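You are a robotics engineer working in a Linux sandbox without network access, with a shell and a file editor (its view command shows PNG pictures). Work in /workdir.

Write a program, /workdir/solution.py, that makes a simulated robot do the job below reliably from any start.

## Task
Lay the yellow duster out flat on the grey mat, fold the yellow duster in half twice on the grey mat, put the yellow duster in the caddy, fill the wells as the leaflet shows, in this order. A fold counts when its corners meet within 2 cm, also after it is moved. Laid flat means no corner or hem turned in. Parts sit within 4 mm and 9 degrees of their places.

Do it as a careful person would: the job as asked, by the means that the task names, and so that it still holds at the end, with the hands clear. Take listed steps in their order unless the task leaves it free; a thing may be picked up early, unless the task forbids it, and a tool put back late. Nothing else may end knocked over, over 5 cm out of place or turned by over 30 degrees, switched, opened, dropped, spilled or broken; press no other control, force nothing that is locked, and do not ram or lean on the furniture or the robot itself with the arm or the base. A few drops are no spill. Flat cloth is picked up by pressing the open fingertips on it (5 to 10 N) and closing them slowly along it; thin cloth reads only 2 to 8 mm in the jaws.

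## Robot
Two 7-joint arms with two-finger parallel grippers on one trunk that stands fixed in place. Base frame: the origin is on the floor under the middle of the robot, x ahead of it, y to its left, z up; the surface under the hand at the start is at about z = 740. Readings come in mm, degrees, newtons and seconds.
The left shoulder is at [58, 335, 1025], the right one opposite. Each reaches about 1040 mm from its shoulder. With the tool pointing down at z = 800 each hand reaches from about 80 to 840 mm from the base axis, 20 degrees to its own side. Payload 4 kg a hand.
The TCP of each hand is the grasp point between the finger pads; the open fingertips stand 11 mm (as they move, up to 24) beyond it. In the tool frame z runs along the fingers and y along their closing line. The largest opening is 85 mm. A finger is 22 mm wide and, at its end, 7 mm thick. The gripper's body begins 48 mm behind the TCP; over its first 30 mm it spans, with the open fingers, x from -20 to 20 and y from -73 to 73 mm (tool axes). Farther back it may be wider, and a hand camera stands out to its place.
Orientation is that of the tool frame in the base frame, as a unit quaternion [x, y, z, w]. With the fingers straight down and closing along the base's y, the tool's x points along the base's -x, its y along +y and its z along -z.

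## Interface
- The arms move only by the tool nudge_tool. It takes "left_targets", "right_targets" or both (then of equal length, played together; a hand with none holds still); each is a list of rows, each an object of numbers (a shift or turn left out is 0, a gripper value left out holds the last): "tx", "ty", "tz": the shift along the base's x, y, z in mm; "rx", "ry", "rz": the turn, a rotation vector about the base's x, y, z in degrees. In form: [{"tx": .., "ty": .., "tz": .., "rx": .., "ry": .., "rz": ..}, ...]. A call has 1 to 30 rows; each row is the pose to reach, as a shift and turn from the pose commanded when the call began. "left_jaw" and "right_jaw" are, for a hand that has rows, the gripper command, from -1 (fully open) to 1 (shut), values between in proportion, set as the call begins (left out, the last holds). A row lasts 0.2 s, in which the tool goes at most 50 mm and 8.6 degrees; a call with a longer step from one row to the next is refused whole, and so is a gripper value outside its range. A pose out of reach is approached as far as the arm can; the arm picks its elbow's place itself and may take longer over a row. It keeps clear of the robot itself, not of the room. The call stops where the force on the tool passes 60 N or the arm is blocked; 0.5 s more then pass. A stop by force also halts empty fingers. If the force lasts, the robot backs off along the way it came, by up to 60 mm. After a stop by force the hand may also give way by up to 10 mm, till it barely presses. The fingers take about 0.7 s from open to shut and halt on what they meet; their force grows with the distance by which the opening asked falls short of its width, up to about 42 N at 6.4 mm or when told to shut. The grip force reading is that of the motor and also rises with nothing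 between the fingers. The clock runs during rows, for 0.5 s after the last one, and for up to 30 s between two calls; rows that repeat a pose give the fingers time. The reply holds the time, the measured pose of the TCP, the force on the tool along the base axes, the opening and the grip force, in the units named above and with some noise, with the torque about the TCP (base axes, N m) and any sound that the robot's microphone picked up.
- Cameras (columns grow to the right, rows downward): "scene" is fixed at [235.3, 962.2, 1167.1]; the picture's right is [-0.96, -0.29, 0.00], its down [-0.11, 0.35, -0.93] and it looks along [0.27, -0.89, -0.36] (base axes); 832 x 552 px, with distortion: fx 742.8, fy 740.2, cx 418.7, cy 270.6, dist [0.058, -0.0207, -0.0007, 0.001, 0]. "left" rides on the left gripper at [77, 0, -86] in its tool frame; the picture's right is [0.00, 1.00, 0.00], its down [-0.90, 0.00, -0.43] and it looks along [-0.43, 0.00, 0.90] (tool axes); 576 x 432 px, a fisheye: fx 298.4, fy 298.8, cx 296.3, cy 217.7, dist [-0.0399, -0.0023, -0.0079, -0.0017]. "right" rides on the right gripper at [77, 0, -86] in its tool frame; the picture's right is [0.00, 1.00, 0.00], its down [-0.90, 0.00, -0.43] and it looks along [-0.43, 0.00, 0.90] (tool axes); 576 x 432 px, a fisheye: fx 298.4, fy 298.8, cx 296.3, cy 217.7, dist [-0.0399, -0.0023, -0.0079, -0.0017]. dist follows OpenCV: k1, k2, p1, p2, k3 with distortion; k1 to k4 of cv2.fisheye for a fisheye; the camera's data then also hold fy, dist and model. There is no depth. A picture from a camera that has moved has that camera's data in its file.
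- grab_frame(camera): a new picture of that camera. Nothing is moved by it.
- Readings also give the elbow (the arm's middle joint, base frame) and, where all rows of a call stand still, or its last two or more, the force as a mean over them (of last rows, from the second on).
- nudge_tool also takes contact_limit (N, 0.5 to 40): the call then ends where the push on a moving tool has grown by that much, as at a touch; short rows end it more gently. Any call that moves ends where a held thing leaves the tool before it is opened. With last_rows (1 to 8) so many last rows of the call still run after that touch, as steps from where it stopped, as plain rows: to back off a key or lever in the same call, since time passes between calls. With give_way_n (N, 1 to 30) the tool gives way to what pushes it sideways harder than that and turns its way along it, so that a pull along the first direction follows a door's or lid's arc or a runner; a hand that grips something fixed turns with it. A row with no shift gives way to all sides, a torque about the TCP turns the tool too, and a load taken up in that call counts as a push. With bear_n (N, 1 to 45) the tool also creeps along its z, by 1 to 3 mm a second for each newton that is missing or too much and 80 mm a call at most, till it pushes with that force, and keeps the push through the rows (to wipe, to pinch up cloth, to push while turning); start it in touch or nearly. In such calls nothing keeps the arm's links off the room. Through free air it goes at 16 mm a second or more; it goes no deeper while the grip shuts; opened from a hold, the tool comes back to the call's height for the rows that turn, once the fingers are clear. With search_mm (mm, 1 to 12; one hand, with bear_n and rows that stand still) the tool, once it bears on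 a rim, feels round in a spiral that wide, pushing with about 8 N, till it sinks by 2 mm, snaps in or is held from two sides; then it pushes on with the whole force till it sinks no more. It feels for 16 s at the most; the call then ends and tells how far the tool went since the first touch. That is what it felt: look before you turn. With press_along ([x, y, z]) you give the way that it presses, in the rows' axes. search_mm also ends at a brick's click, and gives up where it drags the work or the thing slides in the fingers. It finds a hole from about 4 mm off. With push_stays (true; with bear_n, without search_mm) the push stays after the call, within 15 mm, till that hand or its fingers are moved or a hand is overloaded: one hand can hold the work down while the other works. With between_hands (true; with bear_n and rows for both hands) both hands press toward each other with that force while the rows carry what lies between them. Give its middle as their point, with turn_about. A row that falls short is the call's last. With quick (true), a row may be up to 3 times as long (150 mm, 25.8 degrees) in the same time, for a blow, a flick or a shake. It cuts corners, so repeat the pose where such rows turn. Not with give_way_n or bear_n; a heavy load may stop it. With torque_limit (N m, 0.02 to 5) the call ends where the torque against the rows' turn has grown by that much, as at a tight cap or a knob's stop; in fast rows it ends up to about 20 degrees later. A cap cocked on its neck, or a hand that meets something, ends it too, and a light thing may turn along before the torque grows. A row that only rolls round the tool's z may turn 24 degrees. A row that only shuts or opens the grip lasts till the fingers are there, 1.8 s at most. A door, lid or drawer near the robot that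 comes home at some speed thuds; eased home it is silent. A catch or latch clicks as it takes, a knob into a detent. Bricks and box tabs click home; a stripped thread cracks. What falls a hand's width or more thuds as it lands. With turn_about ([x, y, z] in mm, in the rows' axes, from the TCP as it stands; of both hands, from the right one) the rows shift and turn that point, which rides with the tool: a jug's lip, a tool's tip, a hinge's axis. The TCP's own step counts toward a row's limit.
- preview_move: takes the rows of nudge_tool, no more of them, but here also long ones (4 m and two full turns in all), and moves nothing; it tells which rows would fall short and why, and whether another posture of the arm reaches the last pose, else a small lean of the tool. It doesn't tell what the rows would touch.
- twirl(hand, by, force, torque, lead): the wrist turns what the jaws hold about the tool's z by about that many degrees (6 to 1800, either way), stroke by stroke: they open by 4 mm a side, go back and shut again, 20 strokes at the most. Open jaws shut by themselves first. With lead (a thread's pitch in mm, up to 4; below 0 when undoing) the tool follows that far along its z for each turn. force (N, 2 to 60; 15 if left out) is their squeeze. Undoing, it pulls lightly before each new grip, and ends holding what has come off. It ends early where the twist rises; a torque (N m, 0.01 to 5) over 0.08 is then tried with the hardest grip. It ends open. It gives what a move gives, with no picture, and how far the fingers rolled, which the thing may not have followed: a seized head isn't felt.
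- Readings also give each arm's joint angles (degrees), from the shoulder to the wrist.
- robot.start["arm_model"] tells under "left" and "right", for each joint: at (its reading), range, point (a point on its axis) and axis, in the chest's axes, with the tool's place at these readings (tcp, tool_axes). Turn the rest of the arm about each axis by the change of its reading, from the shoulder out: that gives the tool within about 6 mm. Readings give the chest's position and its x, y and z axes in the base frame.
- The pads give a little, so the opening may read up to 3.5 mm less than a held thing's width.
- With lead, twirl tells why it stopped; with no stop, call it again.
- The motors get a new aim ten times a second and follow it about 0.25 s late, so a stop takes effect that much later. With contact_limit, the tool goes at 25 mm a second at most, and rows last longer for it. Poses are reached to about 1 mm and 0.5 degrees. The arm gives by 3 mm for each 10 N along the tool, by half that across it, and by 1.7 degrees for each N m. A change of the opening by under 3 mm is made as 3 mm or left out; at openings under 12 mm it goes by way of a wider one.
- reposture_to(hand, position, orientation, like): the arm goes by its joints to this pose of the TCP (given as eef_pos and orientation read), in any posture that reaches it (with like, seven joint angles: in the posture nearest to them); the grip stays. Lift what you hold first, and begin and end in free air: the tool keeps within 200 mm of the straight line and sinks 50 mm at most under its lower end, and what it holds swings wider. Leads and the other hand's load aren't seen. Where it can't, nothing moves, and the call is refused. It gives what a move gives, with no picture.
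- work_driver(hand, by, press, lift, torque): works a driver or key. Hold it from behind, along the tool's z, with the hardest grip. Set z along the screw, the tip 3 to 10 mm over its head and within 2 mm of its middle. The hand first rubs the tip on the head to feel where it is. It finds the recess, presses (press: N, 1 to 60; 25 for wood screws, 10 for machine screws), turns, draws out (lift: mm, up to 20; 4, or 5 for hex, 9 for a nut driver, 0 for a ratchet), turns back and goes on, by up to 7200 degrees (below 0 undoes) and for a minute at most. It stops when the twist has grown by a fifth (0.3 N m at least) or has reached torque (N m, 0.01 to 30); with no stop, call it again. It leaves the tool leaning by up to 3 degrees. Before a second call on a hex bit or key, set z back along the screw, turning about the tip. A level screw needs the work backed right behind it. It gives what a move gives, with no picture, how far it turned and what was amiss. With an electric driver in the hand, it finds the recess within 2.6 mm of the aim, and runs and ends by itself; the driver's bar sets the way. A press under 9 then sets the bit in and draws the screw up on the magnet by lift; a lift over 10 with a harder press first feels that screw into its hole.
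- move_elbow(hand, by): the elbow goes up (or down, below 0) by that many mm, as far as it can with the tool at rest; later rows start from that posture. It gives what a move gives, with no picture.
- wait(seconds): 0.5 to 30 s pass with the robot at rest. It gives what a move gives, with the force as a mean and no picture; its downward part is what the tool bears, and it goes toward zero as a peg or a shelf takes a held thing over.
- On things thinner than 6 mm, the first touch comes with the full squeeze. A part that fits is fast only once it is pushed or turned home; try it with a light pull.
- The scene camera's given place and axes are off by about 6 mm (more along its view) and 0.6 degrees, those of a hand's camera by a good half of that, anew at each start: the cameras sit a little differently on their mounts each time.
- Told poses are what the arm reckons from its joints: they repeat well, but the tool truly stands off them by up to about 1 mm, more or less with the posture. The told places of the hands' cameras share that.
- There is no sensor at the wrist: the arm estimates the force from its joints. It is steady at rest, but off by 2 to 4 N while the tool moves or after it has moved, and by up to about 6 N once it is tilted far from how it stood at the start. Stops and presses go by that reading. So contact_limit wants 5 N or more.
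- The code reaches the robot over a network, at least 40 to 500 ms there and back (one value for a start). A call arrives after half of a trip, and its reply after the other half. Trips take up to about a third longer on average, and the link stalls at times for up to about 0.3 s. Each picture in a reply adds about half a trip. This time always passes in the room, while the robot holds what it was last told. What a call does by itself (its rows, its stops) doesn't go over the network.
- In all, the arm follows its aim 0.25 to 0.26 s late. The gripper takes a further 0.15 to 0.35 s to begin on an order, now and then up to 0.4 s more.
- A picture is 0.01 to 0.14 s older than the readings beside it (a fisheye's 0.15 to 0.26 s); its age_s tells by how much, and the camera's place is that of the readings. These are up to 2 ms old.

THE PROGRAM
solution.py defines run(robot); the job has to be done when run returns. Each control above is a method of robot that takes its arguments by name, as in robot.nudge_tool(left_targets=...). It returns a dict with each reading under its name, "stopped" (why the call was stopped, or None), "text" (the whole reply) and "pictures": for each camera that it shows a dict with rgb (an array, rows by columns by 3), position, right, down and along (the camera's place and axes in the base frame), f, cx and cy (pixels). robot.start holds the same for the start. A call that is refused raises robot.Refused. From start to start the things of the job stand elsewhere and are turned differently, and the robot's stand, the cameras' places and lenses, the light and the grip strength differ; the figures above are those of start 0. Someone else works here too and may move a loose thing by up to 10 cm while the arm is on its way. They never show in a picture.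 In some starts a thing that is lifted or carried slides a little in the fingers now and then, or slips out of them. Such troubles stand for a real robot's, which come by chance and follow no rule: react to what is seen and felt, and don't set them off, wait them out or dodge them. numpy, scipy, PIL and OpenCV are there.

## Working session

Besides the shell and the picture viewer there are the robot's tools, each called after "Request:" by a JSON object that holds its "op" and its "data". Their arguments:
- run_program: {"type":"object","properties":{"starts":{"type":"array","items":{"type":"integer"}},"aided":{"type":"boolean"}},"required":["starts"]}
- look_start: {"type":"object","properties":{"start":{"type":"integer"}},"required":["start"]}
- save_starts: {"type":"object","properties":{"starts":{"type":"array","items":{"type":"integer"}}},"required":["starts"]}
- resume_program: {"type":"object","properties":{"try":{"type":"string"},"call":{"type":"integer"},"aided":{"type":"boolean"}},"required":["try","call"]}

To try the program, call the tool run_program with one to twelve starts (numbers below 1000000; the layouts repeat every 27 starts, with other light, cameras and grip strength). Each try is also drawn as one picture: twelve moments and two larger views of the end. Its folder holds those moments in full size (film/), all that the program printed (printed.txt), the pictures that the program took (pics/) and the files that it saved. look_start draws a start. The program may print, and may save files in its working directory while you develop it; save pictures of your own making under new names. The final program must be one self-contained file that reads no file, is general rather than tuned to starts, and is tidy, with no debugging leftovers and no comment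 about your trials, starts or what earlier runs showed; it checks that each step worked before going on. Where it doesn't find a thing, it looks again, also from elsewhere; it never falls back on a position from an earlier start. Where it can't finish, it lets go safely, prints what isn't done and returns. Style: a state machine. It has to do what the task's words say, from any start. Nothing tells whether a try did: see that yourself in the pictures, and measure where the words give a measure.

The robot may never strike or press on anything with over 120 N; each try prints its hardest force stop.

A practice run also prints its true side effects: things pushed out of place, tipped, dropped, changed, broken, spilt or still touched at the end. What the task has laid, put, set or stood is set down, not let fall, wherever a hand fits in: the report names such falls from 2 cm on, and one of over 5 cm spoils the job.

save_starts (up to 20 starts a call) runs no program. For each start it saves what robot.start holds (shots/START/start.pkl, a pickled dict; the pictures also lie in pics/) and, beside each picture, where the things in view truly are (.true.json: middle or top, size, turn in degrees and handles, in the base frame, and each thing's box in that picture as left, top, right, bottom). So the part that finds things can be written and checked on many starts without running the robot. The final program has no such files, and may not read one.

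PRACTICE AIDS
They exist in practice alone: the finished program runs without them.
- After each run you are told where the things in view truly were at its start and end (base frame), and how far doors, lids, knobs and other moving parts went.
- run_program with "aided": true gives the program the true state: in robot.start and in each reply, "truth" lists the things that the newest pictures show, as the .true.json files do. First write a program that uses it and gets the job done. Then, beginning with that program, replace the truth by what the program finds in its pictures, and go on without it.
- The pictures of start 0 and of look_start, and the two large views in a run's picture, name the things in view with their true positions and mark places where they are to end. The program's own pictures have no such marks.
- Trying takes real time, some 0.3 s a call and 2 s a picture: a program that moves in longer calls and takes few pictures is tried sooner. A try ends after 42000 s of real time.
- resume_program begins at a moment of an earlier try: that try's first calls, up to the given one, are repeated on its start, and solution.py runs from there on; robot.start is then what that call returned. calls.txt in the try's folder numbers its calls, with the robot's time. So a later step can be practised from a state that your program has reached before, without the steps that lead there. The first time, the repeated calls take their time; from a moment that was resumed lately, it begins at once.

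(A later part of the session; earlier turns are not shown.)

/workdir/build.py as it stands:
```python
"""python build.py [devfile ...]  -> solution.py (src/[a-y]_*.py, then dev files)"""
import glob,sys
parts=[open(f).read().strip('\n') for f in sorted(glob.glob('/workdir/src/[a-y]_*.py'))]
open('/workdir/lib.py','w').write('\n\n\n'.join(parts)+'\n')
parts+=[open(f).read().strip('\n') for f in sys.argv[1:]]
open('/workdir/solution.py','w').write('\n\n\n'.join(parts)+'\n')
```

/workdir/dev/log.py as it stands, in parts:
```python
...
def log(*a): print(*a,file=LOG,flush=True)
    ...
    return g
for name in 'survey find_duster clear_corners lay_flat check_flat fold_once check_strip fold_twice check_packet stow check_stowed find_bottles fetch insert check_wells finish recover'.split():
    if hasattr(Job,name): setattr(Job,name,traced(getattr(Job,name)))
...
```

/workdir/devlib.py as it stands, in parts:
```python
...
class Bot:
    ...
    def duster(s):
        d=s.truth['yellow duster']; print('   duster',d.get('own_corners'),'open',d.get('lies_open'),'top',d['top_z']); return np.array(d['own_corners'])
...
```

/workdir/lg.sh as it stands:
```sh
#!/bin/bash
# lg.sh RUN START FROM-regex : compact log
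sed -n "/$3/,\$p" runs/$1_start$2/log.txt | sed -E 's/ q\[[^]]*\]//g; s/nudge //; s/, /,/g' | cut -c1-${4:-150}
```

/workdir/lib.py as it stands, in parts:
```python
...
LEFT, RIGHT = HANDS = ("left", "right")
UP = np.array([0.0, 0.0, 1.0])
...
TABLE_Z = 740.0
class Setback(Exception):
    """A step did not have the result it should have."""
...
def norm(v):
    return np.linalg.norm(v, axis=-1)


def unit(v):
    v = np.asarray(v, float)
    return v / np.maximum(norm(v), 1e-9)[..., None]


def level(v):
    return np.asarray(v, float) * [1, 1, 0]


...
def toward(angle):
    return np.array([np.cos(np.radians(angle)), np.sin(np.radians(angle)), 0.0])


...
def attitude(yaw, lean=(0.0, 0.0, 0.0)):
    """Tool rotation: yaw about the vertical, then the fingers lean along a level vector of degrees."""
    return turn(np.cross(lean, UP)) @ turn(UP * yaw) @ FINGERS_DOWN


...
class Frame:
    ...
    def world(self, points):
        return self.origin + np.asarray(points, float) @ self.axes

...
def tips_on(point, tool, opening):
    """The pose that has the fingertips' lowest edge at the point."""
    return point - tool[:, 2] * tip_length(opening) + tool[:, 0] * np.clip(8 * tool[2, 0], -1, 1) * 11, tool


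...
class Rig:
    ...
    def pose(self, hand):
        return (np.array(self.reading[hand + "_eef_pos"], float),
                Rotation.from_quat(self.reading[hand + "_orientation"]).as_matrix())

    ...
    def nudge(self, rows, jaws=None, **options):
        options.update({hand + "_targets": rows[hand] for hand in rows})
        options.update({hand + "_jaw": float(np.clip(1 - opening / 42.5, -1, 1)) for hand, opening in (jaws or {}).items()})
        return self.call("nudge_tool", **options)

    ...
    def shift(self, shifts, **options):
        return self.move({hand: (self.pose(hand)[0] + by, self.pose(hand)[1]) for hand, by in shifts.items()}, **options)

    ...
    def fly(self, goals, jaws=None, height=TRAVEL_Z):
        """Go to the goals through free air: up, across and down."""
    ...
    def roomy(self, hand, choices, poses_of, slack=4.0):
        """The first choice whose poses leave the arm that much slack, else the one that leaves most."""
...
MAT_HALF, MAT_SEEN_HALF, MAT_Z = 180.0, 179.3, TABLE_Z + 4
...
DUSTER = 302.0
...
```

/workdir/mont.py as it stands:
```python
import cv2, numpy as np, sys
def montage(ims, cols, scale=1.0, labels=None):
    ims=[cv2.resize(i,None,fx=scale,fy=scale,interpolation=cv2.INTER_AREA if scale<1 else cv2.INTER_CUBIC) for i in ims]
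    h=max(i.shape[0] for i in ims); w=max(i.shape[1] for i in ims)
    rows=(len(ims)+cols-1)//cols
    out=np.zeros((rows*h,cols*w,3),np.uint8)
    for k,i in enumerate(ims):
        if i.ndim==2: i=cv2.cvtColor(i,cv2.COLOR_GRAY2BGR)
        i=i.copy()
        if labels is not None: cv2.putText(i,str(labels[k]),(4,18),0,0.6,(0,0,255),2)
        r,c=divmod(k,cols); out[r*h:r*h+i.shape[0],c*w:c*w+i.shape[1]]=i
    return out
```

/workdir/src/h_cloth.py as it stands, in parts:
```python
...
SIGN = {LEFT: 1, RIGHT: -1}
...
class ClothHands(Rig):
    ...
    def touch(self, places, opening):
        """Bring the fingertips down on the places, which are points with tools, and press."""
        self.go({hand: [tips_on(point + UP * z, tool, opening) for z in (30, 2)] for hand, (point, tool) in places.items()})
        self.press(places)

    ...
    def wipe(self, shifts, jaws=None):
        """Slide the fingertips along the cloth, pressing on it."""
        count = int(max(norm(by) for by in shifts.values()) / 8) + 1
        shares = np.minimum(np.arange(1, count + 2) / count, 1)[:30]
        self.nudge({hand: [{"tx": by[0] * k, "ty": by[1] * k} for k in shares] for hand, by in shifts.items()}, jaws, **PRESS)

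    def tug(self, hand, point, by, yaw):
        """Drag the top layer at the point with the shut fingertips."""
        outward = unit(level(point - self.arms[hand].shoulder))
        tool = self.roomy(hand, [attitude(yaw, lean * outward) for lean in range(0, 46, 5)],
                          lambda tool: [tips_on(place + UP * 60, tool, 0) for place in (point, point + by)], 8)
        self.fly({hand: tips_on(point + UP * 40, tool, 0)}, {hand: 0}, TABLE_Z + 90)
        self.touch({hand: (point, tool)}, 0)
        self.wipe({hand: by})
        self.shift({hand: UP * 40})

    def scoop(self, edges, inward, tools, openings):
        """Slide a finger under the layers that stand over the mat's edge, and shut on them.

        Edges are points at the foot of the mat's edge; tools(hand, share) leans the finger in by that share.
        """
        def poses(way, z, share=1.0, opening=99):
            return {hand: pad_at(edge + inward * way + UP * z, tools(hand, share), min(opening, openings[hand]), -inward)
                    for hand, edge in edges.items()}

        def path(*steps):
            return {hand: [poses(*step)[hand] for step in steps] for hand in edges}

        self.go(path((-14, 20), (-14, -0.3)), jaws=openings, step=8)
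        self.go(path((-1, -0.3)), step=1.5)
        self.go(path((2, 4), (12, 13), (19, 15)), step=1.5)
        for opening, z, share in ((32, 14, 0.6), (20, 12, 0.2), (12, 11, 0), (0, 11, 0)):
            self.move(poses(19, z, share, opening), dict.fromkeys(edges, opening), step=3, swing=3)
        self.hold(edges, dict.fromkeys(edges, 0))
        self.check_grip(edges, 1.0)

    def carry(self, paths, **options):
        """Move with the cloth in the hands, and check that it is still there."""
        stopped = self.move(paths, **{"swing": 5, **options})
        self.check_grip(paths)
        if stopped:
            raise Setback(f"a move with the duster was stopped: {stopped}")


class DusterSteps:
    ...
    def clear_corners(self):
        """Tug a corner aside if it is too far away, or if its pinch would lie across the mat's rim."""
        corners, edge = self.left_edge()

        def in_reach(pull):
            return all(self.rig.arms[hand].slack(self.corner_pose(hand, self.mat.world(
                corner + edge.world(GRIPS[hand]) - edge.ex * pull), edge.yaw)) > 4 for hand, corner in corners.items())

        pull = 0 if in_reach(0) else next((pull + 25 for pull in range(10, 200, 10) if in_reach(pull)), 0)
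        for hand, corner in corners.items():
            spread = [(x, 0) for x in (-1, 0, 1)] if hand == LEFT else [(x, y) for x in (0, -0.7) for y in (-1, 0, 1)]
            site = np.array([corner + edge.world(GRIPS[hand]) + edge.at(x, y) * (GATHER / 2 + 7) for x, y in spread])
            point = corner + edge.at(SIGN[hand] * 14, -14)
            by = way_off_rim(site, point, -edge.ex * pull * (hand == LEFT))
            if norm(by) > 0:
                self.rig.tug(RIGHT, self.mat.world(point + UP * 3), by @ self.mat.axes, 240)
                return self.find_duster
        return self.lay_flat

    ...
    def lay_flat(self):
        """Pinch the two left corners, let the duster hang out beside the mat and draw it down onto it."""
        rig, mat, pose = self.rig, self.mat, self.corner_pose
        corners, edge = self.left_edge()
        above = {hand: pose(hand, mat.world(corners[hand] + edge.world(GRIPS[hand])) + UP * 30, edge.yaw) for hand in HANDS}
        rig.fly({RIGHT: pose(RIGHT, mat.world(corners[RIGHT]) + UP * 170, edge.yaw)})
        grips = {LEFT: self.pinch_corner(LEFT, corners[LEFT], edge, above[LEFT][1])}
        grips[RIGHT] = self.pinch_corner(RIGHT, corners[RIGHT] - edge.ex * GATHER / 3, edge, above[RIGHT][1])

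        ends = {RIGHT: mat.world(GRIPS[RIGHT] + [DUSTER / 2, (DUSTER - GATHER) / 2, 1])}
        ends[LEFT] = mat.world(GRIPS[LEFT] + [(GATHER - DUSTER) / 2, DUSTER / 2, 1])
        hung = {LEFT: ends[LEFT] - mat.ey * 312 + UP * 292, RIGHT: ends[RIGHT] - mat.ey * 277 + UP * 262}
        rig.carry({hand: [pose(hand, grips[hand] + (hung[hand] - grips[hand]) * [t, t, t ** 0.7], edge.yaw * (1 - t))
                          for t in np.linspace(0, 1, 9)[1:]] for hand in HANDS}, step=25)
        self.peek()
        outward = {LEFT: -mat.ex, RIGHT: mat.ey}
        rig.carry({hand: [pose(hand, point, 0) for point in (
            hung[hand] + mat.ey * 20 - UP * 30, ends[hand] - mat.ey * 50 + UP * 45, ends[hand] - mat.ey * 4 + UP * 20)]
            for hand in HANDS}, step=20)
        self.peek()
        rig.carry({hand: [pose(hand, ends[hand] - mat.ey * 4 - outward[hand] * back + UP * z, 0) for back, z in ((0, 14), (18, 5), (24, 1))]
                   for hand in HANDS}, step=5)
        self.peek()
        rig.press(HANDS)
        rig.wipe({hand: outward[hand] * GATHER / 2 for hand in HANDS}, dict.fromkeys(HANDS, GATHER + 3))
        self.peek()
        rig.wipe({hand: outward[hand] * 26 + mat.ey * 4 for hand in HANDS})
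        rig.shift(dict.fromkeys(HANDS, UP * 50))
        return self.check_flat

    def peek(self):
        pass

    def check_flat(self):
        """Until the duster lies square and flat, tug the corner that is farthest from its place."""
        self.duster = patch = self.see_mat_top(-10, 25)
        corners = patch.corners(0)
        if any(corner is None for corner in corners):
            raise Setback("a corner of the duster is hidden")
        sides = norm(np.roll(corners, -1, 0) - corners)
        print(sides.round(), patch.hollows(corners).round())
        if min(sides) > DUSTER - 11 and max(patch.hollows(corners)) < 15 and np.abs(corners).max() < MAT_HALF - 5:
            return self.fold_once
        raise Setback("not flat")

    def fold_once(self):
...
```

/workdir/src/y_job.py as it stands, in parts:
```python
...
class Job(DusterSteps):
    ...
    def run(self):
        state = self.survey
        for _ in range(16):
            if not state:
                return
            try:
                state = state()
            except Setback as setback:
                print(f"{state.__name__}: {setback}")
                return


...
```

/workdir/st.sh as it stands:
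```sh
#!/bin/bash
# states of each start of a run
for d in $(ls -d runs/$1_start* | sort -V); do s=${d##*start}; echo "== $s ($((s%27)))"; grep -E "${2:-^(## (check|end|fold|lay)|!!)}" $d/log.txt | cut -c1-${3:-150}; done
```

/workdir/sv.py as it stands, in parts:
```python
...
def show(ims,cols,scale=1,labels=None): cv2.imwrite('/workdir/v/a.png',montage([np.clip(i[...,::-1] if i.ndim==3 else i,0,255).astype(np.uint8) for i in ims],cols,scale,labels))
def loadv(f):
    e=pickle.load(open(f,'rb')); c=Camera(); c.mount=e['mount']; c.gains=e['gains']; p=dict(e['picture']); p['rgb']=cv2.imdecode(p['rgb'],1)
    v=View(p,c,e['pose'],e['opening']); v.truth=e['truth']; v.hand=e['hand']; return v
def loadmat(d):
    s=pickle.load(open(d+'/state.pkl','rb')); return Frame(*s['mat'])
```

Request:
{"op": "run_program", "data": {"starts": [81,85,90,96,100,105], "aided": true}}

```text
start 81: the program ran to its end; ended at 145 s after 61 calls; force stops 0; side effects: none; picture: runs/073_start81/film.png
truly, at the start (base frame, mm): yellow duster middle [739.0, -464.0, 741.0], its own corners [[927.0, -582.0, 741.0], [858.0, -287.0, 742.0], [562.0, -350.0, 744.0], [630.0, -644.0, 738.0]], 100% lying open; grey mat top [545.0, -169.0, 744.0], turned -91.0 degrees; caddy top [466.0, 158.0, 746.0], turned -89.0 degrees; caddy middle [515.0, 159.0, 755.0], turned -89.0 degrees; silver paint bottle middle [384.0, 324.0, 783.0], turned 54.0 degrees; gold paint bottle middle [563.0, 388.0, 783.0], turned -92.0 degrees; black paint bottle middle [565.0, 322.0, 783.0], turned 179.0 degrees; white glue bottle middle [426.0, 380.0, 792.0], turned -155.0 degrees; red paint dauber middle [505.0, 299.0, 776.0], turned -138.0 degrees; blue paint dauber middle [513.0, 457.0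, 751.0], turned 176.0 degrees; green paint dauber middle [411.0, 445.0, 770.0], turned -172.0 degrees; orange paint dauber middle [483.0, 378.0, 776.0], turned -108.0 degrees; bottle board middle [523.0, 361.0, 743.0], turned -93.0 degrees; grey mat middle [545.0, -169.0, 742.0], turned -91.0 degrees; caddy leaflet middle [871.0, 126.0, 873.0], turned -99.0 degrees
truly, at the end (base frame, mm): yellow duster middle [552.0, -158.0, 747.0], its own corners [[716.0, -301.0, 745.0], [697.0, -23.0, 745.0], [400.0, -17.0, 745.0], [413.0, -297.0, 745.0]], 94% lying open; grey mat top [545.0, -169.0, 744.0], turned -91.0 degrees; caddy top [466.0, 158.0, 746.0], turned -89.0 degrees; caddy middle [515.0, 159.0, 755.0], turned -89.0 degrees; silver paint bottle middle [384.0, 324.0, 783.0], turned 54.0 degrees; gold paint bottle middle [563.0, 388.0, 783.0], turned -92.0 degrees; black paint bottle middle [565.0, 322.0, 783.0], turned 179.0 degrees; white glue bottle middle [426.0, 380.0, 792.0], turned -155.0 degrees; red paint dauber middle [505.0, 299.0, 776.0], turned -138.0 degrees; blue paint dauber middle [513.0, 457.0, 751.0], turned 176.0 degrees; green paint dauber middle [411.0, 445.0, 770.0], turned -172.0 degrees; orange paint dauber middle [483.0, 378.0, 776.0], turned -108.0 degrees; grey mat middle [545.0, -169.0, 742.0], turned -91.0 degrees
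[276. 295. 279. 299.] [10. 16. 22.  1.]
check_flat: not flat

start 85: the program ran to its end; ended at 134 s after 58 calls; force stops 0; side effects: none; picture: runs/073_start85/film.png
truly, at the start (base frame, mm): yellow duster middle [841.0, -373.0, 740.0], its own corners [[994.0, -533.0, 741.0], [1001.0, -231.0, 742.0], [698.0, -218.0, 741.0], [691.0, -520.0, 741.0]], 100% lying open; grey mat top [635.0, -36.0, 744.0], turned -90.0 degrees; caddy top [581.0, 270.0, 746.0], turned -90.0 degrees; caddy middle [630.0, 270.0, 755.0], turned -90.0 degrees; silver paint bottle middle [824.0, 425.0, 755.0], turned 91.0 degrees; gold paint bottle middle [724.0, 511.0, 783.0], turned 77.0 degrees; black paint bottle middle [653.0, 533.0, 783.0], turned -126.0 degrees; white glue bottle middle [486.0, 496.0, 792.0], turned 146.0 degrees; red paint dauber middle [534.0, 386.0, 770.0], turned 103.0 degrees; blue paint dauber middle [526.0, 446.0, 776.0], turned 13.0 degrees; green paint dauber middle [452.0, 444.0, 751.0], turned -96.0 degrees; orange paint dauber middle [694.0, 387.0, 770.0], turned 22.0 degrees; grey mat middle [635.0, -36.0, 742.0], turned -90.0 degrees
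truly, at the end (base frame, mm): yellow duster middle [646.0, -23.0, 746.0], its own corners [[817.0, -160.0, 745.0], [770.0, 111.0, 759.0], [489.0, 116.0, 745.0], [514.0, -185.0, 745.0]], 96% lying open; grey mat top [635.0, -36.0, 744.0], turned -90.0 degrees; caddy top [581.0, 270.0, 746.0], turned -90.0 degrees; caddy middle [630.0, 270.0, 755.0], turned -90.0 degrees; silver paint bottle middle [824.0, 425.0, 755.0], turned 91.0 degrees; gold paint bottle middle [724.0, 511.0, 783.0], turned 77.0 degrees; black paint bottle middle [653.0, 533.0, 783.0], turned -126.0 degrees; white glue bottle middle [486.0, 496.0, 792.0], turned 146.0 degrees; red paint dauber middle [534.0, 386.0, 770.0], turned 103.0 degrees; blue paint dauber middle [526.0, 446.0, 776.0], turned 13.0 degrees; green paint dauber middle [452.0, 444.0, 751.0], turned -96.0 degrees; orange paint dauber middle [694.0, 387.0, 770.0], turned 22.0 degrees; grey mat middle [635.0, -36.0, 742.0], turned -90.0 degrees
[274. 285. 298. 303.] [ 8. 16. -0.  7.]
check_flat: not flat

start 90: the program ran to its end; ended at 92 s after 45 calls; force stops 0; side effects: none; picture: runs/073_start90/film.png
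truly, at the start (base frame, mm): yellow duster middle [714.0, -508.0, 741.0], its own corners [[901.0, -626.0, 741.0], [831.0, -332.0, 742.0], [535.0, -398.0, 741.0], [627.0, -639.0, 768.0]], 100% lying open; grey mat top [588.0, -142.0, 744.0], turned -90.0 degrees; caddy top [539.0, 159.0, 746.0], turned -90.0 degrees; caddy middle [588.0, 159.0, 755.0], turned -90.0 degrees; silver paint bottle middle [627.0, 378.0, 783.0], turned 75.0 degrees; gold paint bottle middle [518.0, 357.0, 783.0], turned -142.0 degrees; black paint bottle middle [614.0, 430.0, 783.0], turned 176.0 degrees; white glue bottle middle [695.0, 343.0, 792.0], turned 29.0 degrees; red paint dauber middle [422.0, 399.0, 751.0], turned 85.0 degrees; blue paint dauber middle [469.0, 442.0, 776.0], turned 94.0 degrees; green paint dauber middle [737.0, 434.0, 770.0], turned 46.0 degrees; orange paint dauber middle [625.0, 327.0, 776.0], turned -13.0 degrees; grey mat middle [588.0, -142.0, 742.0], turned -90.0 degrees; bottle board middle [598.0, 376.0, 743.0], turned -99.0 degrees
truly, at the end (base frame, mm): yellow duster middle [594.0, -130.0, 746.0], its own corners [[761.0, -271.0, 745.0], [732.0, 12.0, 745.0], [438.0, 7.0, 745.0], [459.0, -282.0, 745.0]], 97% lying open; grey mat top [588.0, -142.0, 744.0], turned -90.0 degrees; caddy top [539.0, 159.0, 746.0], turned -90.0 degrees; caddy middle [588.0, 159.0, 755.0], turned -90.0 degrees; silver paint bottle middle [627.0, 378.0, 783.0], turned 75.0 degrees; gold paint bottle middle [518.0, 357.0, 783.0], turned -142.0 degrees; black paint bottle middle [614.0, 430.0, 783.0], turned 176.0 degrees; white glue bottle middle [695.0, 343.0, 792.0], turned 29.0 degrees; red paint dauber middle [422.0, 399.0, 751.0], turned 85.0 degrees;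 blue paint dauber middle [469.0, 442.0, 776.0], turned 94.0 degrees; green paint dauber middle [737.0, 434.0, 770.0], turned 46.0 degrees; orange paint dauber middle [625.0, 327.0, 776.0], turned -13.0 degrees; grey mat middle [588.0, -142.0, 742.0], turned -90.0 degrees
[279. 291. 287. 299.] [ 9. 22. 19.  4.]
check_flat: not flat

start 96: the program ran to its end; ended at 132 s after 53 calls; force stops 0; side effects: none; picture: runs/073_start96/film.png
truly, at the start (base frame, mm): yellow duster middle [539.0, -368.0, 741.0], its own corners [[748.0, -438.0, 741.0], [611.0, -168.0, 745.0], [339.0, -302.0, 741.0], [476.0, -543.0, 709.0]], 100% lying open; grey mat top [432.0, -71.0, 744.0], turned -90.0 degrees; caddy top [392.0, 263.0, 746.0], turned -91.0 degrees; caddy middle [441.0, 262.0, 755.0], turned -91.0 degrees; silver paint bottle middle [409.0, 580.0, 755.0], turned -2.0 degrees; gold paint bottle middle [552.0, 576.0, 755.0], turned -5.0 degrees; black paint bottle middle [471.0, 589.0, 755.0], turned 178.0 degrees; white glue bottle middle [524.0, 471.0, 792.0], turned -59.0 degrees; red paint dauber middle [610.0, 406.0, 751.0], turned 89.0 degrees; blue paint dauber middle [447.0, 476.0, 776.0], turned -124.0 degrees; green paint dauber middle [341.0, 441.0, 776.0], turned 83.0 degrees; orange paint dauber middle [302.0, 582.0, 751.0], turned -178.0 degrees; grey mat middle [432.0, -71.0, 742.0], turned -90.0 degrees; bottle board middle [430.0, 470.0, 743.0], turned -90.0 degrees; caddy leaflet middle [761.0, 240.0, 873.0], turned -87.0 degrees
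truly, at the end (base frame, mm): yellow duster middle [439.0, -58.0, 747.0], its own corners [[603.0, -199.0, 745.0], [583.0, 82.0, 745.0], [290.0, 80.0, 745.0], [300.0, -211.0, 745.0]], 94% lying open; grey mat top [432.0, -71.0, 744.0], turned -90.0 degrees; caddy top [392.0, 263.0, 746.0], turned -91.0 degrees; caddy middle [441.0, 262.0, 755.0], turned -91.0 degrees; silver paint bottle middle [409.0, 580.0, 755.0], turned -2.0 degrees; gold paint bottle middle [552.0, 576.0, 755.0], turned -5.0 degrees; black paint bottle middle [471.0, 589.0, 755.0], turned 178.0 degrees; white glue bottle middle [524.0, 471.0, 792.0], turned -59.0 degrees; red paint dauber middle [610.0, 406.0, 751.0], turned 89.0 degrees; blue paint dauber middle [447.0, 476.0, 776.0], turned -124.0 degrees; green paint dauber middle [341.0, 441.0, 776.0], turned 83.0 degrees; orange paint dauber middle [302.0, 582.0, 751.0], turned -178.0 degrees; grey mat middle [432.0, -71.0, 742.0], turned -90.0 degrees
[279. 290. 289. 300.] [10. 18. 15.  5.]
check_flat: not flat

start 100: the program ran to its end; ended at 103 s after 47 calls; force stops 0; side effects: none; picture: runs/073_start100/film.png
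truly, at the start (base frame, mm): yellow duster middle [697.0, -361.0, 740.0], its own corners [[893.0, -461.0, 741.0], [796.0, -174.0, 742.0], [508.0, -271.0, 741.0], [620.0, -462.0, 753.0]], 99% lying open; grey mat top [545.0, -10.0, 744.0], turned -91.0 degrees; caddy top [478.0, 308.0, 746.0], turned -91.0 degrees; caddy middle [527.0, 307.0, 755.0], turned -91.0 degrees; silver paint bottle middle [575.0, 460.0, 783.0], turned -141.0 degrees; gold paint bottle middle [688.0, 628.0, 755.0], turned -18.0 degrees; black paint bottle middle [490.0, 525.0, 783.0], turned 73.0 degrees; white glue bottle middle [737.0, 480.0, 757.0], turned 93.0 degrees; red paint dauber middle [538.0, 433.0, 751.0], turned 64.0 degrees; blue paint dauber middle [425.0, 527.0, 776.0], turned -22.0 degrees; green paint dauber middle [632.0, 546.0, 776.0], turned -180.0 degrees; orange paint dauber middle [345.0, 501.0, 751.0], turned -89.0 degrees; grey mat middle [545.0, -10.0, 742.0], turned -91.0 degrees; bottle board middle [530.0, 520.0, 743.0], turned -90.0 degrees; caddy leaflet middle [866.0, 366.0, 873.0], turned -96.0 degrees
truly, at the end (base frame, mm): yellow duster middle [548.0, -3.0, 746.0], its own corners [[704.0, -155.0, 745.0], [695.0, 135.0, 745.0], [403.0, 145.0, 745.0], [402.0, -146.0, 745.0]], 96% lying open; grey mat top [545.0, -10.0, 744.0], turned -91.0 degrees; caddy top [478.0, 308.0, 746.0], turned -91.0 degrees; caddy middle [527.0, 307.0, 755.0], turned -91.0 degrees; silver paint bottle middle [575.0, 460.0, 783.0], turned -141.0 degrees; gold paint bottle middle [688.0, 628.0, 755.0], turned -18.0 degrees; black paint bottle middle [490.0, 525.0, 783.0], turned 73.0 degrees; white glue bottle middle [737.0, 480.0, 757.0], turned 93.0 degrees; red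 paint dauber middle [538.0, 433.0, 751.0], turned 64.0 degrees; blue paint dauber middle [425.0, 527.0, 776.0], turned -22.0 degrees; green paint dauber middle [632.0, 546.0, 776.0], turned -180.0 degrees; orange paint dauber middle [345.0, 501.0, 751.0], turned -89.0 degrees; grey mat middle [545.0, -10.0, 742.0], turned -91.0 degrees
[285. 287. 286. 300.] [ 8. 33. 13.  3.]
check_flat: not flat

start 105: the program ran to its end; ended at 116 s after 53 calls; force stops 0; side effects: none; picture: runs/073_start105/film.png
truly, at the start (base frame, mm): yellow duster middle [580.0, -332.0, 741.0], its own corners [[796.0, -380.0, 741.0], [632.0, -127.0, 746.0], [374.0, -287.0, 741.0], [537.0, -499.0, 769.0]], 100% lying open; grey mat top [502.0, 2.0, 744.0], turned -89.0 degrees; caddy top [447.0, 313.0, 746.0], turned -92.0 degrees; caddy middle [496.0, 312.0, 755.0], turned -92.0 degrees; silver paint bottle middle [402.0, 533.0, 783.0], turned 97.0 degrees; gold paint bottle middle [596.0, 593.0, 783.0], turned -41.0 degrees; black paint bottle middle [432.0, 487.0, 783.0], turned 25.0 degrees; white glue bottle middle [382.0, 659.0, 757.0], turned -165.0 degrees; red paint dauber middle [590.0, 451.0, 770.0], turned 144.0 degrees; blue paint dauber middle [456.0, 627.0, 751.0], turned 12.0 degrees; green paint dauber middle [504.0, 441.0, 751.0], turned -144.0 degrees; orange paint dauber middle [477.0, 514.0, 776.0], turned 53.0 degrees; bottle board middle [510.0, 541.0, 743.0], turned -78.0 degrees; grey mat middle [502.0, 2.0, 742.0], turned -89.0 degrees; caddy leaflet middle [816.0, 351.0, 873.0], turned -88.0 degrees
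truly, at the end (base frame, mm): yellow duster middle [511.0, 14.0, 745.0], its own corners [[677.0, -130.0, 745.0], [652.0, 148.0, 745.0], [357.0, 154.0, 745.0], [374.0, -142.0, 745.0]], 98% lying open; grey mat top [502.0, 2.0, 744.0], turned -89.0 degrees; caddy top [447.0, 313.0, 746.0], turned -92.0 degrees; caddy middle [496.0, 312.0, 755.0], turned -92.0 degrees; silver paint bottle middle [402.0, 533.0, 783.0], turned 97.0 degrees; gold paint bottle middle [596.0, 593.0, 783.0], turned -41.0 degrees; black paint bottle middle [432.0, 487.0, 783.0], turned 25.0 degrees; white glue bottle middle [382.0, 659.0, 757.0], turned -165.0 degrees; red paint dauber middle [590.0, 451.0, 770.0], turned 144.0 degrees; blue paint dauber middle [456.0, 627.0, 751.0], turned 12.0 degrees; green paint dauber middle [504.0, 441.0, 751.0], turned -144.0 degrees; orange paint dauber middle [477.0, 514.0, 776.0], turned 53.0 degrees; grey mat middle [502.0, 2.0, 742.0], turned -89.0 degrees
[275. 290. 293. 300.] [14.  0.  3.  6.]
check_flat: not flat
```

```bash
cd /workdir; for s in 81 85 90 96 100 105; do echo == $s; bash lg.sh 073 $s "## lay_flat" 120 | grep -E "look left|^##|^!!" | sed -n '3,$p' | awk '!/look/ || ++n<=4'; done
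```

```text
== 81
48 look left [[139,-180,5],[149,-164,251],[-104,-160,277],[-149,-178,38]] top 306 open 0.15
50 look left [[156,-156,1],[149,109,8],[-106,147,6],[-138,-130,1]] top 37 open 0.87
52 look left [[157,-154,1],[151,90,1],[-93,148,0],[-138,-127,1]] top 27 open 0.82
55 look left [[157,-154,0],[150,121,0],[-121,148,0],[-138,-127,0]] top 28 open 0.86
## check_flat 58 [[173,-128,1],[149,150,1],[-148,150,1],[-130,-130,1]] top 22 open 0.94
!! check_flat not flat
## end 61 [[173,-128,1],[149,150,1],[-148,150,1],[-130,-130,1]] top 22 open 0.94
== 85
45 look left [[149,-199,12],[144,-161,254],[-110,-161,281],[-153,-198,38]] top 307 open 0.16
47 look left [[165,-153,1],[149,111,15],[-111,147,9],[-139,-152,1]] top 36 open 0.93
49 look left [[165,-152,1],[147,92,6],[-92,147,1],[-139,-148,1]] top 25 open 0.88
52 look left [[166,-152,1],[145,127,5],[-122,147,1],[-139,-148,1]] top 26 open 0.92
## check_flat 54 [[181,-124,1],[134,147,15],[-147,152,1],[-122,-149,1]] top 23 open 0.96
!! check_flat not flat
## end 58 [[181,-124,1],[134,147,15],[-147,152,1],[-122,-149,1]] top 23 open 0.96
== 90
32 look left [[142,-201,8],[149,-164,253],[-103,-161,278],[-151,-207,42]] top 306 open 0.15
34 look left [[160,-154,1],[150,111,13],[-102,146,7],[-141,-147,1]] top 36 open 0.93
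36 look left [[160,-154,1],[149,89,1],[-90,147,1],[-142,-142,1]] top 18 open 0.86
39 look left [[160,-154,1],[147,129,1],[-127,149,0],[-142,-142,1]] top 23 open 0.92
## check_flat 42 [[174,-127,1],[143,156,1],[-151,149,1],[-128,-140,1]] top 19 open 0.97
!! check_flat not flat
## end 45 [[174,-127,1],[143,156,1],[-151,149,1],[-128,-140,1]] top 19 open 0.97
== 96
40 look left [[143,-174,8],[151,-163,253],[-107,-161,279],[-155,-184,39]] top 307 open 0.14
42 look left [[157,-155,1],[151,110,11],[-110,147,7],[-145,-150,1]] top 36 open 0.92
44 look left [[158,-154,1],[151,89,1],[-91,150,1],[-145,-142,1]] top 23 open 0.85
47 look left [[158,-154,1],[150,124,1],[-119,149,0],[-145,-142,1]] top 24 open 0.90
## check_flat 50 [[172,-126,1],[150,155,1],[-143,151,1],[-131,-139,1]] top 24 open 0.94
!! check_flat not flat
## end 53 [[172,-126,1],[150,155,1],[-143,151,1],[-131,-139,1]] top 24 open 0.94
== 100
34 look left [[141,-184,6],[150,-164,251],[-102,-161,279],[-150,-179,42]] top 307 open 0.14
36 look left [[156,-156,1],[149,109,11],[-102,147,6],[-142,-146,1]] top 36 open 0.90
38 look left [[156,-156,1],[151,89,1],[-91,150,0],[-144,-140,1]] top 24 open 0.85
41 look left [[157,-155,1],[147,129,1],[-122,151,0],[-144,-139,1]] top 23 open 0.91
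## check_flat 44 [[163,-141,1],[147,149,1],[-145,152,1],[-139,-139,1]] top 19 open 0.96
!! check_flat not flat
## end 47 [[163,-141,1],[147,149,1],[-145,152,1],[-139,-139,1]] top 19 open 0.96
== 105
40 look left [[145,-201,9],[152,-162,254],[-103,-161,279],[-150,-217,43]] top 307 open 0.16
42 look left [[156,-157,1],[151,107,10],[-103,147,6],[-147,-146,1]] top 36 open 0.93
44 look left [[156,-158,1],[153,88,1],[-90,152,0],[-148,-140,1]] top 26 open 0.91
47 look left [[156,-159,1],[156,113,2],[-123,151,0],[-147,-140,1]] top 13 open 0.96
## check_flat 50 [[172,-135,1],[153,143,1],[-142,156,1],[-132,-140,1]] top 11 open 0.98
!! check_flat not flat
## end 53 [[172,-135,1],[153,143,1],[-142,156,1],[-132,-140,1]] top 11 open 0.98
```

```bash
cd /workdir; python - <<'E'
p='src/h_cloth.py'; s=open(p).read()
a=s.index("    def tug("); b=s.index("    def scoop(")
s=s[:a]+'''    def tug(self, tugs):
        """Drag the top layer with the shut fingertips. Each hand has a point and a shift."""
        places = {}
        for hand, (point, by) in tugs.items():
            outward = unit(level(point - self.arms[hand].shoulder))
            tools = [attitude(180 - 70 * SIGN[hand], lean * outward) for lean in range(0, 46, 5)]
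            places[hand] = point, self.roomy(hand, tools, lambda tool: [tips_on(point + k * by + UP * 50, tool, 0) for k in (0, 1)], 8)
        self.fly({hand: tips_on(point + UP * 40, tool, 0) for hand, (point, tool) in places.items()}, dict.fromkeys(tugs, 0), TABLE_Z + 90)
        self.touch(places, 0)
        self.wipe({hand: by for hand, (_, by) in tugs.items()})
        self.rise(tugs, 50)

    def rise(self, hands, height):
        self.nudge({hand: [{"tz": height * k} for k in (0.3, 1.0)] for hand in hands})

'''+s[b:]
s=s.replace("self.rig.tug(RIGHT, self.mat.world(point + UP * 3), by @ self.mat.axes, 240)","self.rig.tug({RIGHT: (self.mat.world(point + UP * 3), by @ self.mat.axes)})")
s=s.replace("((0, 14), (18, 5), (24, 1))","((0, 12), (10, 4), (14, 1))")
s=s.replace("outward[hand] * 26 + mat.ey * 4","outward[hand] * 16 + mat.ey * 4")
s=s.replace("rig.shift(dict.fromkeys(HANDS, UP * 50))","rig.rise(HANDS, 50)")
s=s.replace('''        self.peek()
        rig.carry({hand: [pose(hand, ends''','''        rig.carry({hand: [pose(hand, ends''').replace('''        self.peek()
        rig.wipe({hand: outward[hand] * 16''','''        rig.wipe({hand: outward[hand] * 16''').replace('''        self.peek()
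        outward =''','''        outward =''')
s=s.replace('''        """Until the duster lies square and flat, tug the corner that is farthest from its place."""
''','''        """Go on to fold if the duster lies square and flat."""
''')
s=s.replace('''np.abs(corners).max() < MAT_HALF - 5:
            return self.fold_once
        raise Setback("not flat")
''','''np.abs(corners).max() < MAT_HALF - 12:
            return self.fold_once
        return self.stretch

    def stretch(self):
        """Draw two opposite corners apart to their places."""
        corners, ways = self.duster.corners(0), np.array([toward(angle) for angle in (-45, 45, 135, 225)])
        gaps = level(ways * (DUSTER / np.sqrt(2) + 1) - corners)
        pair = max(({RIGHT: 0, LEFT: 2}, {RIGHT: 3, LEFT: 1}), key=lambda pair: norm(gaps[list(pair.values())]).sum())
        self.rig.tug({hand: (self.mat.world(corners[k] - ways[k] * 18), gaps[k] @ self.mat.axes) for hand, k in pair.items()})
        return self.check_flat
''')
open(p,'w').write(s)
p='dev/log.py'; s=open(p).read()
s=s.replace("check_flat fold_once","check_flat stretch fold_once")
open(p,'w').write(s)
E
sed -i 's/range(16)/range(24)/' src/y_job.py; python build.py dev/log.py
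```

```text
(no output)
```

Request:
{"op": "run_program", "data": {"starts": [81,85,96,100], "aided": true}}

```text
start 81: the program crashed; ended at 212 s after 88 calls; force stops 0; side effects: none; picture: runs/074_start81/film.png
truly, at the start (base frame, mm): yellow duster middle [739.0, -464.0, 741.0], its own corners [[927.0, -582.0, 741.0], [858.0, -287.0, 742.0], [562.0, -350.0, 744.0], [630.0, -644.0, 738.0]], 100% lying open; grey mat top [545.0, -169.0, 744.0], turned -91.0 degrees; caddy top [466.0, 158.0, 746.0], turned -89.0 degrees; caddy middle [515.0, 159.0, 755.0], turned -89.0 degrees; silver paint bottle middle [384.0, 324.0, 783.0], turned 54.0 degrees; gold paint bottle middle [563.0, 388.0, 783.0], turned -92.0 degrees; black paint bottle middle [565.0, 322.0, 783.0], turned 179.0 degrees; white glue bottle middle [426.0, 380.0, 792.0], turned -155.0 degrees; red paint dauber middle [505.0, 299.0, 776.0], turned -138.0 degrees; blue paint dauber middle [513.0, 457.0, 751.0], turned 176.0 degrees; green paint dauber middle [411.0, 445.0, 770.0], turned -172.0 degrees; orange paint dauber middle [483.0, 378.0, 776.0], turned -108.0 degrees; bottle board middle [523.0, 361.0, 743.0], turned -93.0 degrees; grey mat middle [545.0, -169.0, 742.0], turned -91.0 degrees; caddy leaflet middle [871.0, 126.0, 873.0], turned -99.0 degrees
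truly, at the end (base frame, mm): yellow duster middle [545.0, -168.0, 745.0], its own corners [[698.0, -324.0, 745.0], [700.0, -23.0, 747.0], [398.0, -19.0, 745.0], [396.0, -312.0, 745.0]], 100% lying open; grey mat top [545.0, -169.0, 744.0], turned -91.0 degrees; caddy top [466.0, 158.0, 746.0], turned -89.0 degrees; caddy middle [515.0, 159.0, 755.0], turned -89.0 degrees; silver paint bottle middle [384.0, 324.0, 783.0], turned 54.0 degrees; gold paint bottle middle [563.0, 388.0, 783.0], turned -92.0 degrees; black paint bottle middle [565.0, 322.0, 783.0], turned 179.0 degrees; white glue bottle middle [426.0, 380.0, 792.0], turned -155.0 degrees; red paint dauber middle [505.0, 299.0, 776.0], turned -138.0 degrees; blue paint dauber middle [513.0, 457.0, 751.0], turned 176.0 degrees; green paint dauber middle [411.0, 445.0, 770.0], turned -172.0 degrees; orange paint dauber middle [483.0, 378.0, 776.0], turned -108.0 degrees; grey mat middle [545.0, -169.0, 742.0], turned -91.0 degrees
[298. 295. 281. 292.] [10.  3. 21.  1.]
[298. 298. 291. 301.] [11.  2. 17.  5.]
[298. 300. 291. 299.] [11.  2. 15.  4.]
[299. 299. 293. 301.] [11.  3. 16.  5.]
[299. 300. 292. 300.] [10.  3. 15.  5.]
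Traceback (most recent call last):
  File "solution.py", line 997, in run
    JOB=Job(Spy(robot)); JOB.run(); log('## end',JOB.rig.robot.n,rel())
                         ~~~~~~~^^
  File "solution.py", line 945, in run
    state = state()
  File "solution.py", line 984, in g
    try: return f(self,*a,**k)
                ~^^^^^^^^^^^^^
  File "solution.py", line 839, in fold_once
    middle[1] = SIGN[hand] * (patch.extent(90 * SIGN[hand], middle[0] - 25, middle[0] + 25) - 16)
                              ~~~~~~~~~~~~~~~~~~~~~~~~~~~~~~~~~~~~~~~~~~~~~~~~~~~~~~~~~~~~~~^~~~
TypeError: unsupported operand type(s) for -: 'NoneType' and 'int'

start 85: the program crashed; ended at 207 s after 93 calls; force stops 0; side effects: none; picture: runs/074_start85/film.png
truly, at the start (base frame, mm): yellow duster middle [841.0, -373.0, 740.0], its own corners [[994.0, -533.0, 741.0], [1001.0, -231.0, 742.0], [698.0, -218.0, 741.0], [691.0, -520.0, 741.0]], 100% lying open; grey mat top [635.0, -36.0, 744.0], turned -90.0 degrees; caddy top [581.0, 270.0, 746.0], turned -90.0 degrees; caddy middle [630.0, 270.0, 755.0], turned -90.0 degrees; silver paint bottle middle [824.0, 425.0, 755.0], turned 91.0 degrees; gold paint bottle middle [724.0, 511.0, 783.0], turned 77.0 degrees; black paint bottle middle [653.0, 533.0, 783.0], turned -126.0 degrees; white glue bottle middle [486.0, 496.0, 792.0], turned 146.0 degrees; red paint dauber middle [534.0, 386.0, 770.0], turned 103.0 degrees; blue paint dauber middle [526.0, 446.0, 776.0], turned 13.0 degrees; green paint dauber middle [452.0, 444.0, 751.0], turned -96.0 degrees; orange paint dauber middle [694.0, 387.0, 770.0], turned 22.0 degrees; grey mat middle [635.0, -36.0, 742.0], turned -90.0 degrees
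truly, at the end (base frame, mm): yellow duster middle [634.0, -34.0, 745.0], its own corners [[789.0, -187.0, 745.0], [785.0, 115.0, 746.0], [485.0, 109.0, 745.0], [487.0, -184.0, 745.0]], 98% lying open; grey mat top [635.0, -36.0, 744.0], turned -90.0 degrees; caddy top [581.0, 270.0, 746.0], turned -90.0 degrees; caddy middle [630.0, 270.0, 755.0], turned -90.0 degrees; silver paint bottle middle [824.0, 425.0, 755.0], turned 91.0 degrees; gold paint bottle middle [724.0, 511.0, 783.0], turned 77.0 degrees; black paint bottle middle [653.0, 533.0, 783.0], turned -126.0 degrees; white glue bottle middle [486.0, 496.0, 792.0], turned 146.0 degrees; red paint dauber middle [534.0, 386.0, 770.0], turned 103.0 degrees; blue paint dauber middle [526.0, 446.0, 776.0], turned 13.0 degrees; green paint dauber middle [452.0, 444.0, 751.0], turned -96.0 degrees; orange paint dauber middle [694.0, 387.0, 770.0], turned 22.0 degrees; grey mat middle [635.0, -36.0, 742.0], turned -90.0 degrees
[295. 284. 278. 300.] [ 7.  7. 30.  2.]
[298. 293. 282. 299.] [10.  4. 30.  7.]
[298. 297. 289. 298.] [10.  6. 17.  6.]
[298. 296. 290. 300.] [ 9.  3. 16.  8.]
[298. 298. 289. 300.] [10.  4. 14.  6.]
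[298. 297. 291. 301.] [10.  4. 14.  8.]
Traceback (most recent call last):
  File "solution.py", line 997, in run
    JOB=Job(Spy(robot)); JOB.run(); log('## end',JOB.rig.robot.n,rel())
                         ~~~~~~~^^
  File "solution.py", line 945, in run
    state = state()
  File "solution.py", line 984, in g
    try: return f(self,*a,**k)
                ~^^^^^^^^^^^^^
  File "solution.py", line 839, in fold_once
    middle[1] = SIGN[hand] * (patch.extent(90 * SIGN[hand], middle[0] - 25, middle[0] + 25) - 16)
                              ~~~~~~~~~~~~~~~~~~~~~~~~~~~~~~~~~~~~~~~~~~~~~~~~~~~~~~~~~~~~~~^~~~
TypeError: unsupported operand type(s) for -: 'NoneType' and 'int'

start 96: the program crashed; ended at 125 s after 48 calls; force stops 0; side effects: none; picture: runs/074_start96/film.png
truly, at the start (base frame, mm): yellow duster middle [539.0, -368.0, 741.0], its own corners [[748.0, -438.0, 741.0], [611.0, -168.0, 745.0], [339.0, -302.0, 741.0], [476.0, -543.0, 709.0]], 100% lying open; grey mat top [432.0, -71.0, 744.0], turned -90.0 degrees; caddy top [392.0, 263.0, 746.0], turned -91.0 degrees; caddy middle [441.0, 262.0, 755.0], turned -91.0 degrees; silver paint bottle middle [409.0, 580.0, 755.0], turned -2.0 degrees; gold paint bottle middle [552.0, 576.0, 755.0], turned -5.0 degrees; black paint bottle middle [471.0, 589.0, 755.0], turned 178.0 degrees; white glue bottle middle [524.0, 471.0, 792.0], turned -59.0 degrees; red paint dauber middle [610.0, 406.0, 751.0], turned 89.0 degrees; blue paint dauber middle [447.0, 476.0, 776.0], turned -124.0 degrees; green paint dauber middle [341.0, 441.0, 776.0], turned 83.0 degrees; orange paint dauber middle [302.0, 582.0, 751.0], turned -178.0 degrees; grey mat middle [432.0, -71.0, 742.0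], turned -90.0 degrees; bottle board middle [430.0, 470.0, 743.0], turned -90.0 degrees; caddy leaflet middle [761.0, 240.0, 873.0], turned -87.0 degrees
truly, at the end (base frame, mm): yellow duster middle [434.0, -71.0, 745.0], its own corners [[591.0, -225.0, 745.0], [587.0, 74.0, 746.0], [288.0, 81.0, 745.0], [288.0, -219.0, 745.0]], 100% lying open; grey mat top [432.0, -71.0, 744.0], turned -90.0 degrees; caddy top [392.0, 263.0, 746.0], turned -91.0 degrees; caddy middle [441.0, 262.0, 755.0], turned -91.0 degrees; silver paint bottle middle [409.0, 580.0, 755.0], turned -2.0 degrees; gold paint bottle middle [552.0, 576.0, 755.0], turned -5.0 degrees; black paint bottle middle [471.0, 589.0, 755.0], turned 178.0 degrees; white glue bottle middle [524.0, 471.0, 792.0], turned -59.0 degrees; red paint dauber middle [610.0, 406.0, 751.0], turned 89.0 degrees; blue paint dauber middle [447.0, 476.0, 776.0], turned -124.0 degrees; green paint dauber middle [341.0, 441.0, 776.0], turned 83.0 degrees; orange paint dauber middle [302.0, 582.0, 751.0], turned -178.0 degrees; grey mat middle [432.0, -71.0, 742.0], turned -90.0 degrees
[297. 297. 296. 302.] [10.  2.  2.  5.]
Traceback (most recent call last):
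  File "solution.py", line 997, in run
    JOB=Job(Spy(robot)); JOB.run(); log('## end',JOB.rig.robot.n,rel())
                         ~~~~~~~^^
  File "solution.py", line 945, in run
    state = state()
  File "solution.py", line 984, in g
    try: return f(self,*a,**k)
                ~^^^^^^^^^^^^^
  File "solution.py", line 839, in fold_once
    middle[1] = SIGN[hand] * (patch.extent(90 * SIGN[hand], middle[0] - 25, middle[0] + 25) - 16)
                              ~~~~~~~~~~~~~~~~~~~~~~~~~~~~~~~~~~~~~~~~~~~~~~~~~~~~~~~~~~~~~~^~~~
TypeError: unsupported operand type(s) for -: 'NoneType' and 'int'

start 100: the program crashed; ended at 162 s after 80 calls; force stops 0; side effects: none; picture: runs/074_start100/film.png
truly, at the start (base frame, mm): yellow duster middle [697.0, -361.0, 740.0], its own corners [[893.0, -461.0, 741.0], [796.0, -174.0, 742.0], [508.0, -271.0, 741.0], [620.0, -462.0, 753.0]], 99% lying open; grey mat top [545.0, -10.0, 744.0], turned -91.0 degrees; caddy top [478.0, 308.0, 746.0], turned -91.0 degrees; caddy middle [527.0, 307.0, 755.0], turned -91.0 degrees; silver paint bottle middle [575.0, 460.0, 783.0], turned -141.0 degrees; gold paint bottle middle [688.0, 628.0, 755.0], turned -18.0 degrees; black paint bottle middle [490.0, 525.0, 783.0], turned 73.0 degrees; white glue bottle middle [737.0, 480.0, 757.0], turned 93.0 degrees; red paint dauber middle [538.0, 433.0, 751.0], turned 64.0 degrees; blue paint dauber middle [425.0, 527.0, 776.0], turned -22.0 degrees; green paint dauber middle [632.0, 546.0, 776.0], turned -180.0 degrees; orange paint dauber middle [345.0, 501.0, 751.0], turned -89.0 degrees; grey mat middle [545.0, -10.0, 742.0], turned -91.0 degrees; bottle board middle [530.0, 520.0, 743.0], turned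 -90.0 degrees; caddy leaflet middle [866.0, 366.0, 873.0], turned -96.0 degrees
truly, at the end (base frame, mm): yellow duster middle [544.0, -8.0, 745.0], its own corners [[695.0, -165.0, 745.0], [699.0, 135.0, 747.0], [398.0, 139.0, 745.0], [392.0, -154.0, 745.0]], 98% lying open; grey mat top [545.0, -10.0, 744.0], turned -91.0 degrees; caddy top [478.0, 308.0, 746.0], turned -91.0 degrees; caddy middle [527.0, 307.0, 755.0], turned -91.0 degrees; silver paint bottle middle [575.0, 460.0, 783.0], turned -141.0 degrees; gold paint bottle middle [688.0, 628.0, 755.0], turned -18.0 degrees; black paint bottle middle [490.0, 525.0, 783.0], turned 73.0 degrees; white glue bottle middle [737.0, 480.0, 757.0], turned 93.0 degrees; red paint dauber middle [538.0, 433.0, 751.0], turned 64.0 degrees; blue paint dauber middle [425.0, 527.0, 776.0], turned -22.0 degrees; green paint dauber middle [632.0, 546.0, 776.0], turned -180.0 degrees; orange paint dauber middle [345.0, 501.0, 751.0], turned -89.0 degrees; grey mat middle [545.0, -10.0, 742.0], turned -91.0 degrees
[296. 295. 279. 292.] [11. 20. 27.  2.]
[295. 295. 284. 299.] [10.  1. 28.  5.]
[295. 297. 285. 299.] [10.  3. 20.  4.]
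[298. 295. 290. 298.] [10.  4. 14.  8.]
[298. 298. 290. 299.] [10.  4. 15.  6.]
[296. 296. 291. 300.] [10.  3. 13.  7.]
Traceback (most recent call last):
  File "solution.py", line 997, in run
    JOB=Job(Spy(robot)); JOB.run(); log('## end',JOB.rig.robot.n,rel())
                         ~~~~~~~^^
  File "solution.py", line 945, in run
    state = state()
  File "solution.py", line 984, in g
    try: return f(self,*a,**k)
                ~^^^^^^^^^^^^^
  File "solution.py", line 839, in fold_once
    middle[1] = SIGN[hand] * (patch.extent(90 * SIGN[hand], middle[0] - 25, middle[0] + 25) - 16)
                              ~~~~~~~~~~~~~~~~~~~~~~~~~~~~~~~~~~~~~~~~~~~~~~~~~~~~~~~~~~~~~~^~~~
TypeError: unsupported operand type(s) for -: 'NoneType' and 'int'
```

```bash
cd /workdir; bash st.sh 074 '^(## (check|end)|!!)' | sed 's/, /,/g'
```

```text
== 81 (0)
## check_flat 53 [[156,-153,1],[151,146,2],[-147,150,1],[-137,-131,1]] top 23 open 0.98
## check_flat 61 [[158,-150,1],[152,151,3],[-149,144,1],[-146,-147,1]] top 15 open 0.99
## check_flat 69 [[156,-151,1],[152,150,3],[-150,148,1],[-145,-145,1]] top 15 open 1.00
## check_flat 77 [[156,-150,1],[152,150,3],[-150,146,1],[-147,-146,1]] top 15 open 1.00
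## check_flat 85 [[155,-151,1],[152,150,3],[-150,148,1],[-147,-145,1]] top 15 open 1.00
== 85 (4)
## check_flat 49 [[166,-144,1],[142,156,1],[-147,147,1],[-136,-133,1]] top 22 open 0.94
## check_flat 57 [[156,-150,1],[154,150,2],[-143,140,1],[-145,-146,1]] top 28 open 0.95
## check_flat 66 [[154,-150,1],[149,151,2],[-151,149,1],[-145,-143,1]] top 17 open 0.97
## check_flat 74 [[155,-150,1],[149,151,2],[-151,145,1],[-147,-149,1]] top 16 open 0.98
## check_flat 82 [[154,-150,1],[149,151,2],[-152,147,1],[-147,-146,1]] top 16 open 0.98
## check_flat 90 [[153,-151,1],[149,151,2],[-151,145,1],[-149,-148,1]] top 15 open 0.98
== 96 (15)
## check_flat 45 [[160,-152,1],[154,147,2],[-145,152,1],[-143,-148,1]] top 6 open 1.00
== 100 (19)
## check_flat 37 [[156,-150,1],[150,150,3],[-148,150,1],[-139,-131,1]] top 24 open 0.94
## check_flat 45 [[156,-150,1],[151,150,3],[-148,140,1],[-146,-147,1]] top 28 open 0.95
## check_flat 53 [[156,-151,1],[151,150,3],[-150,146,1],[-147,-142,1]] top 22 open 0.97
## check_flat 61 [[155,-151,1],[151,149,3],[-149,143,1],[-147,-149,1]] top 19 open 0.97
## check_flat 69 [[155,-151,1],[151,149,3],[-151,147,1],[-148,-145,1]] top 18 open 0.97
## check_flat 77 [[155,-151,1],[151,149,3],[-150,146,1],[-149,-147,1]] top 16 open 0.98
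```

```bash
cd /workdir; python - <<'E'
from sv import *
ims=[];lab=[]
for s,picks in ((81,(0,4)),(85,(0,5)),(100,(0,5))):
    d='runs/074_start%d'%s; m=loadmat(d)
    fs=[f for f in sorted(glob.glob(d+'/view*l.pkl')) if loadv(f).opening<10]
    for k in picks:
        v=loadv(fs[k]); ims.append(v.rgb[20:300,120:460]); lab.append('%d %d'%(s,k))
show([ims[i] for i in (0,2,4,1,3,5)],3,1.2,[lab[i] for i in (0,2,4,1,3,5)])
E
grep -h "look left" runs/074_start100/log.txt | head -5 | tail -2
```

```text
33 look left [[153, -157, 1], [151, 98, 1], [-103, 147, 0], [-140, -134, 1]] top 27 open 0.83
40 look left [[156, -150, 1], [150, 150, 3], [-148, 150, 1], [-139, -131, 1]] top 24 open 0.94
```

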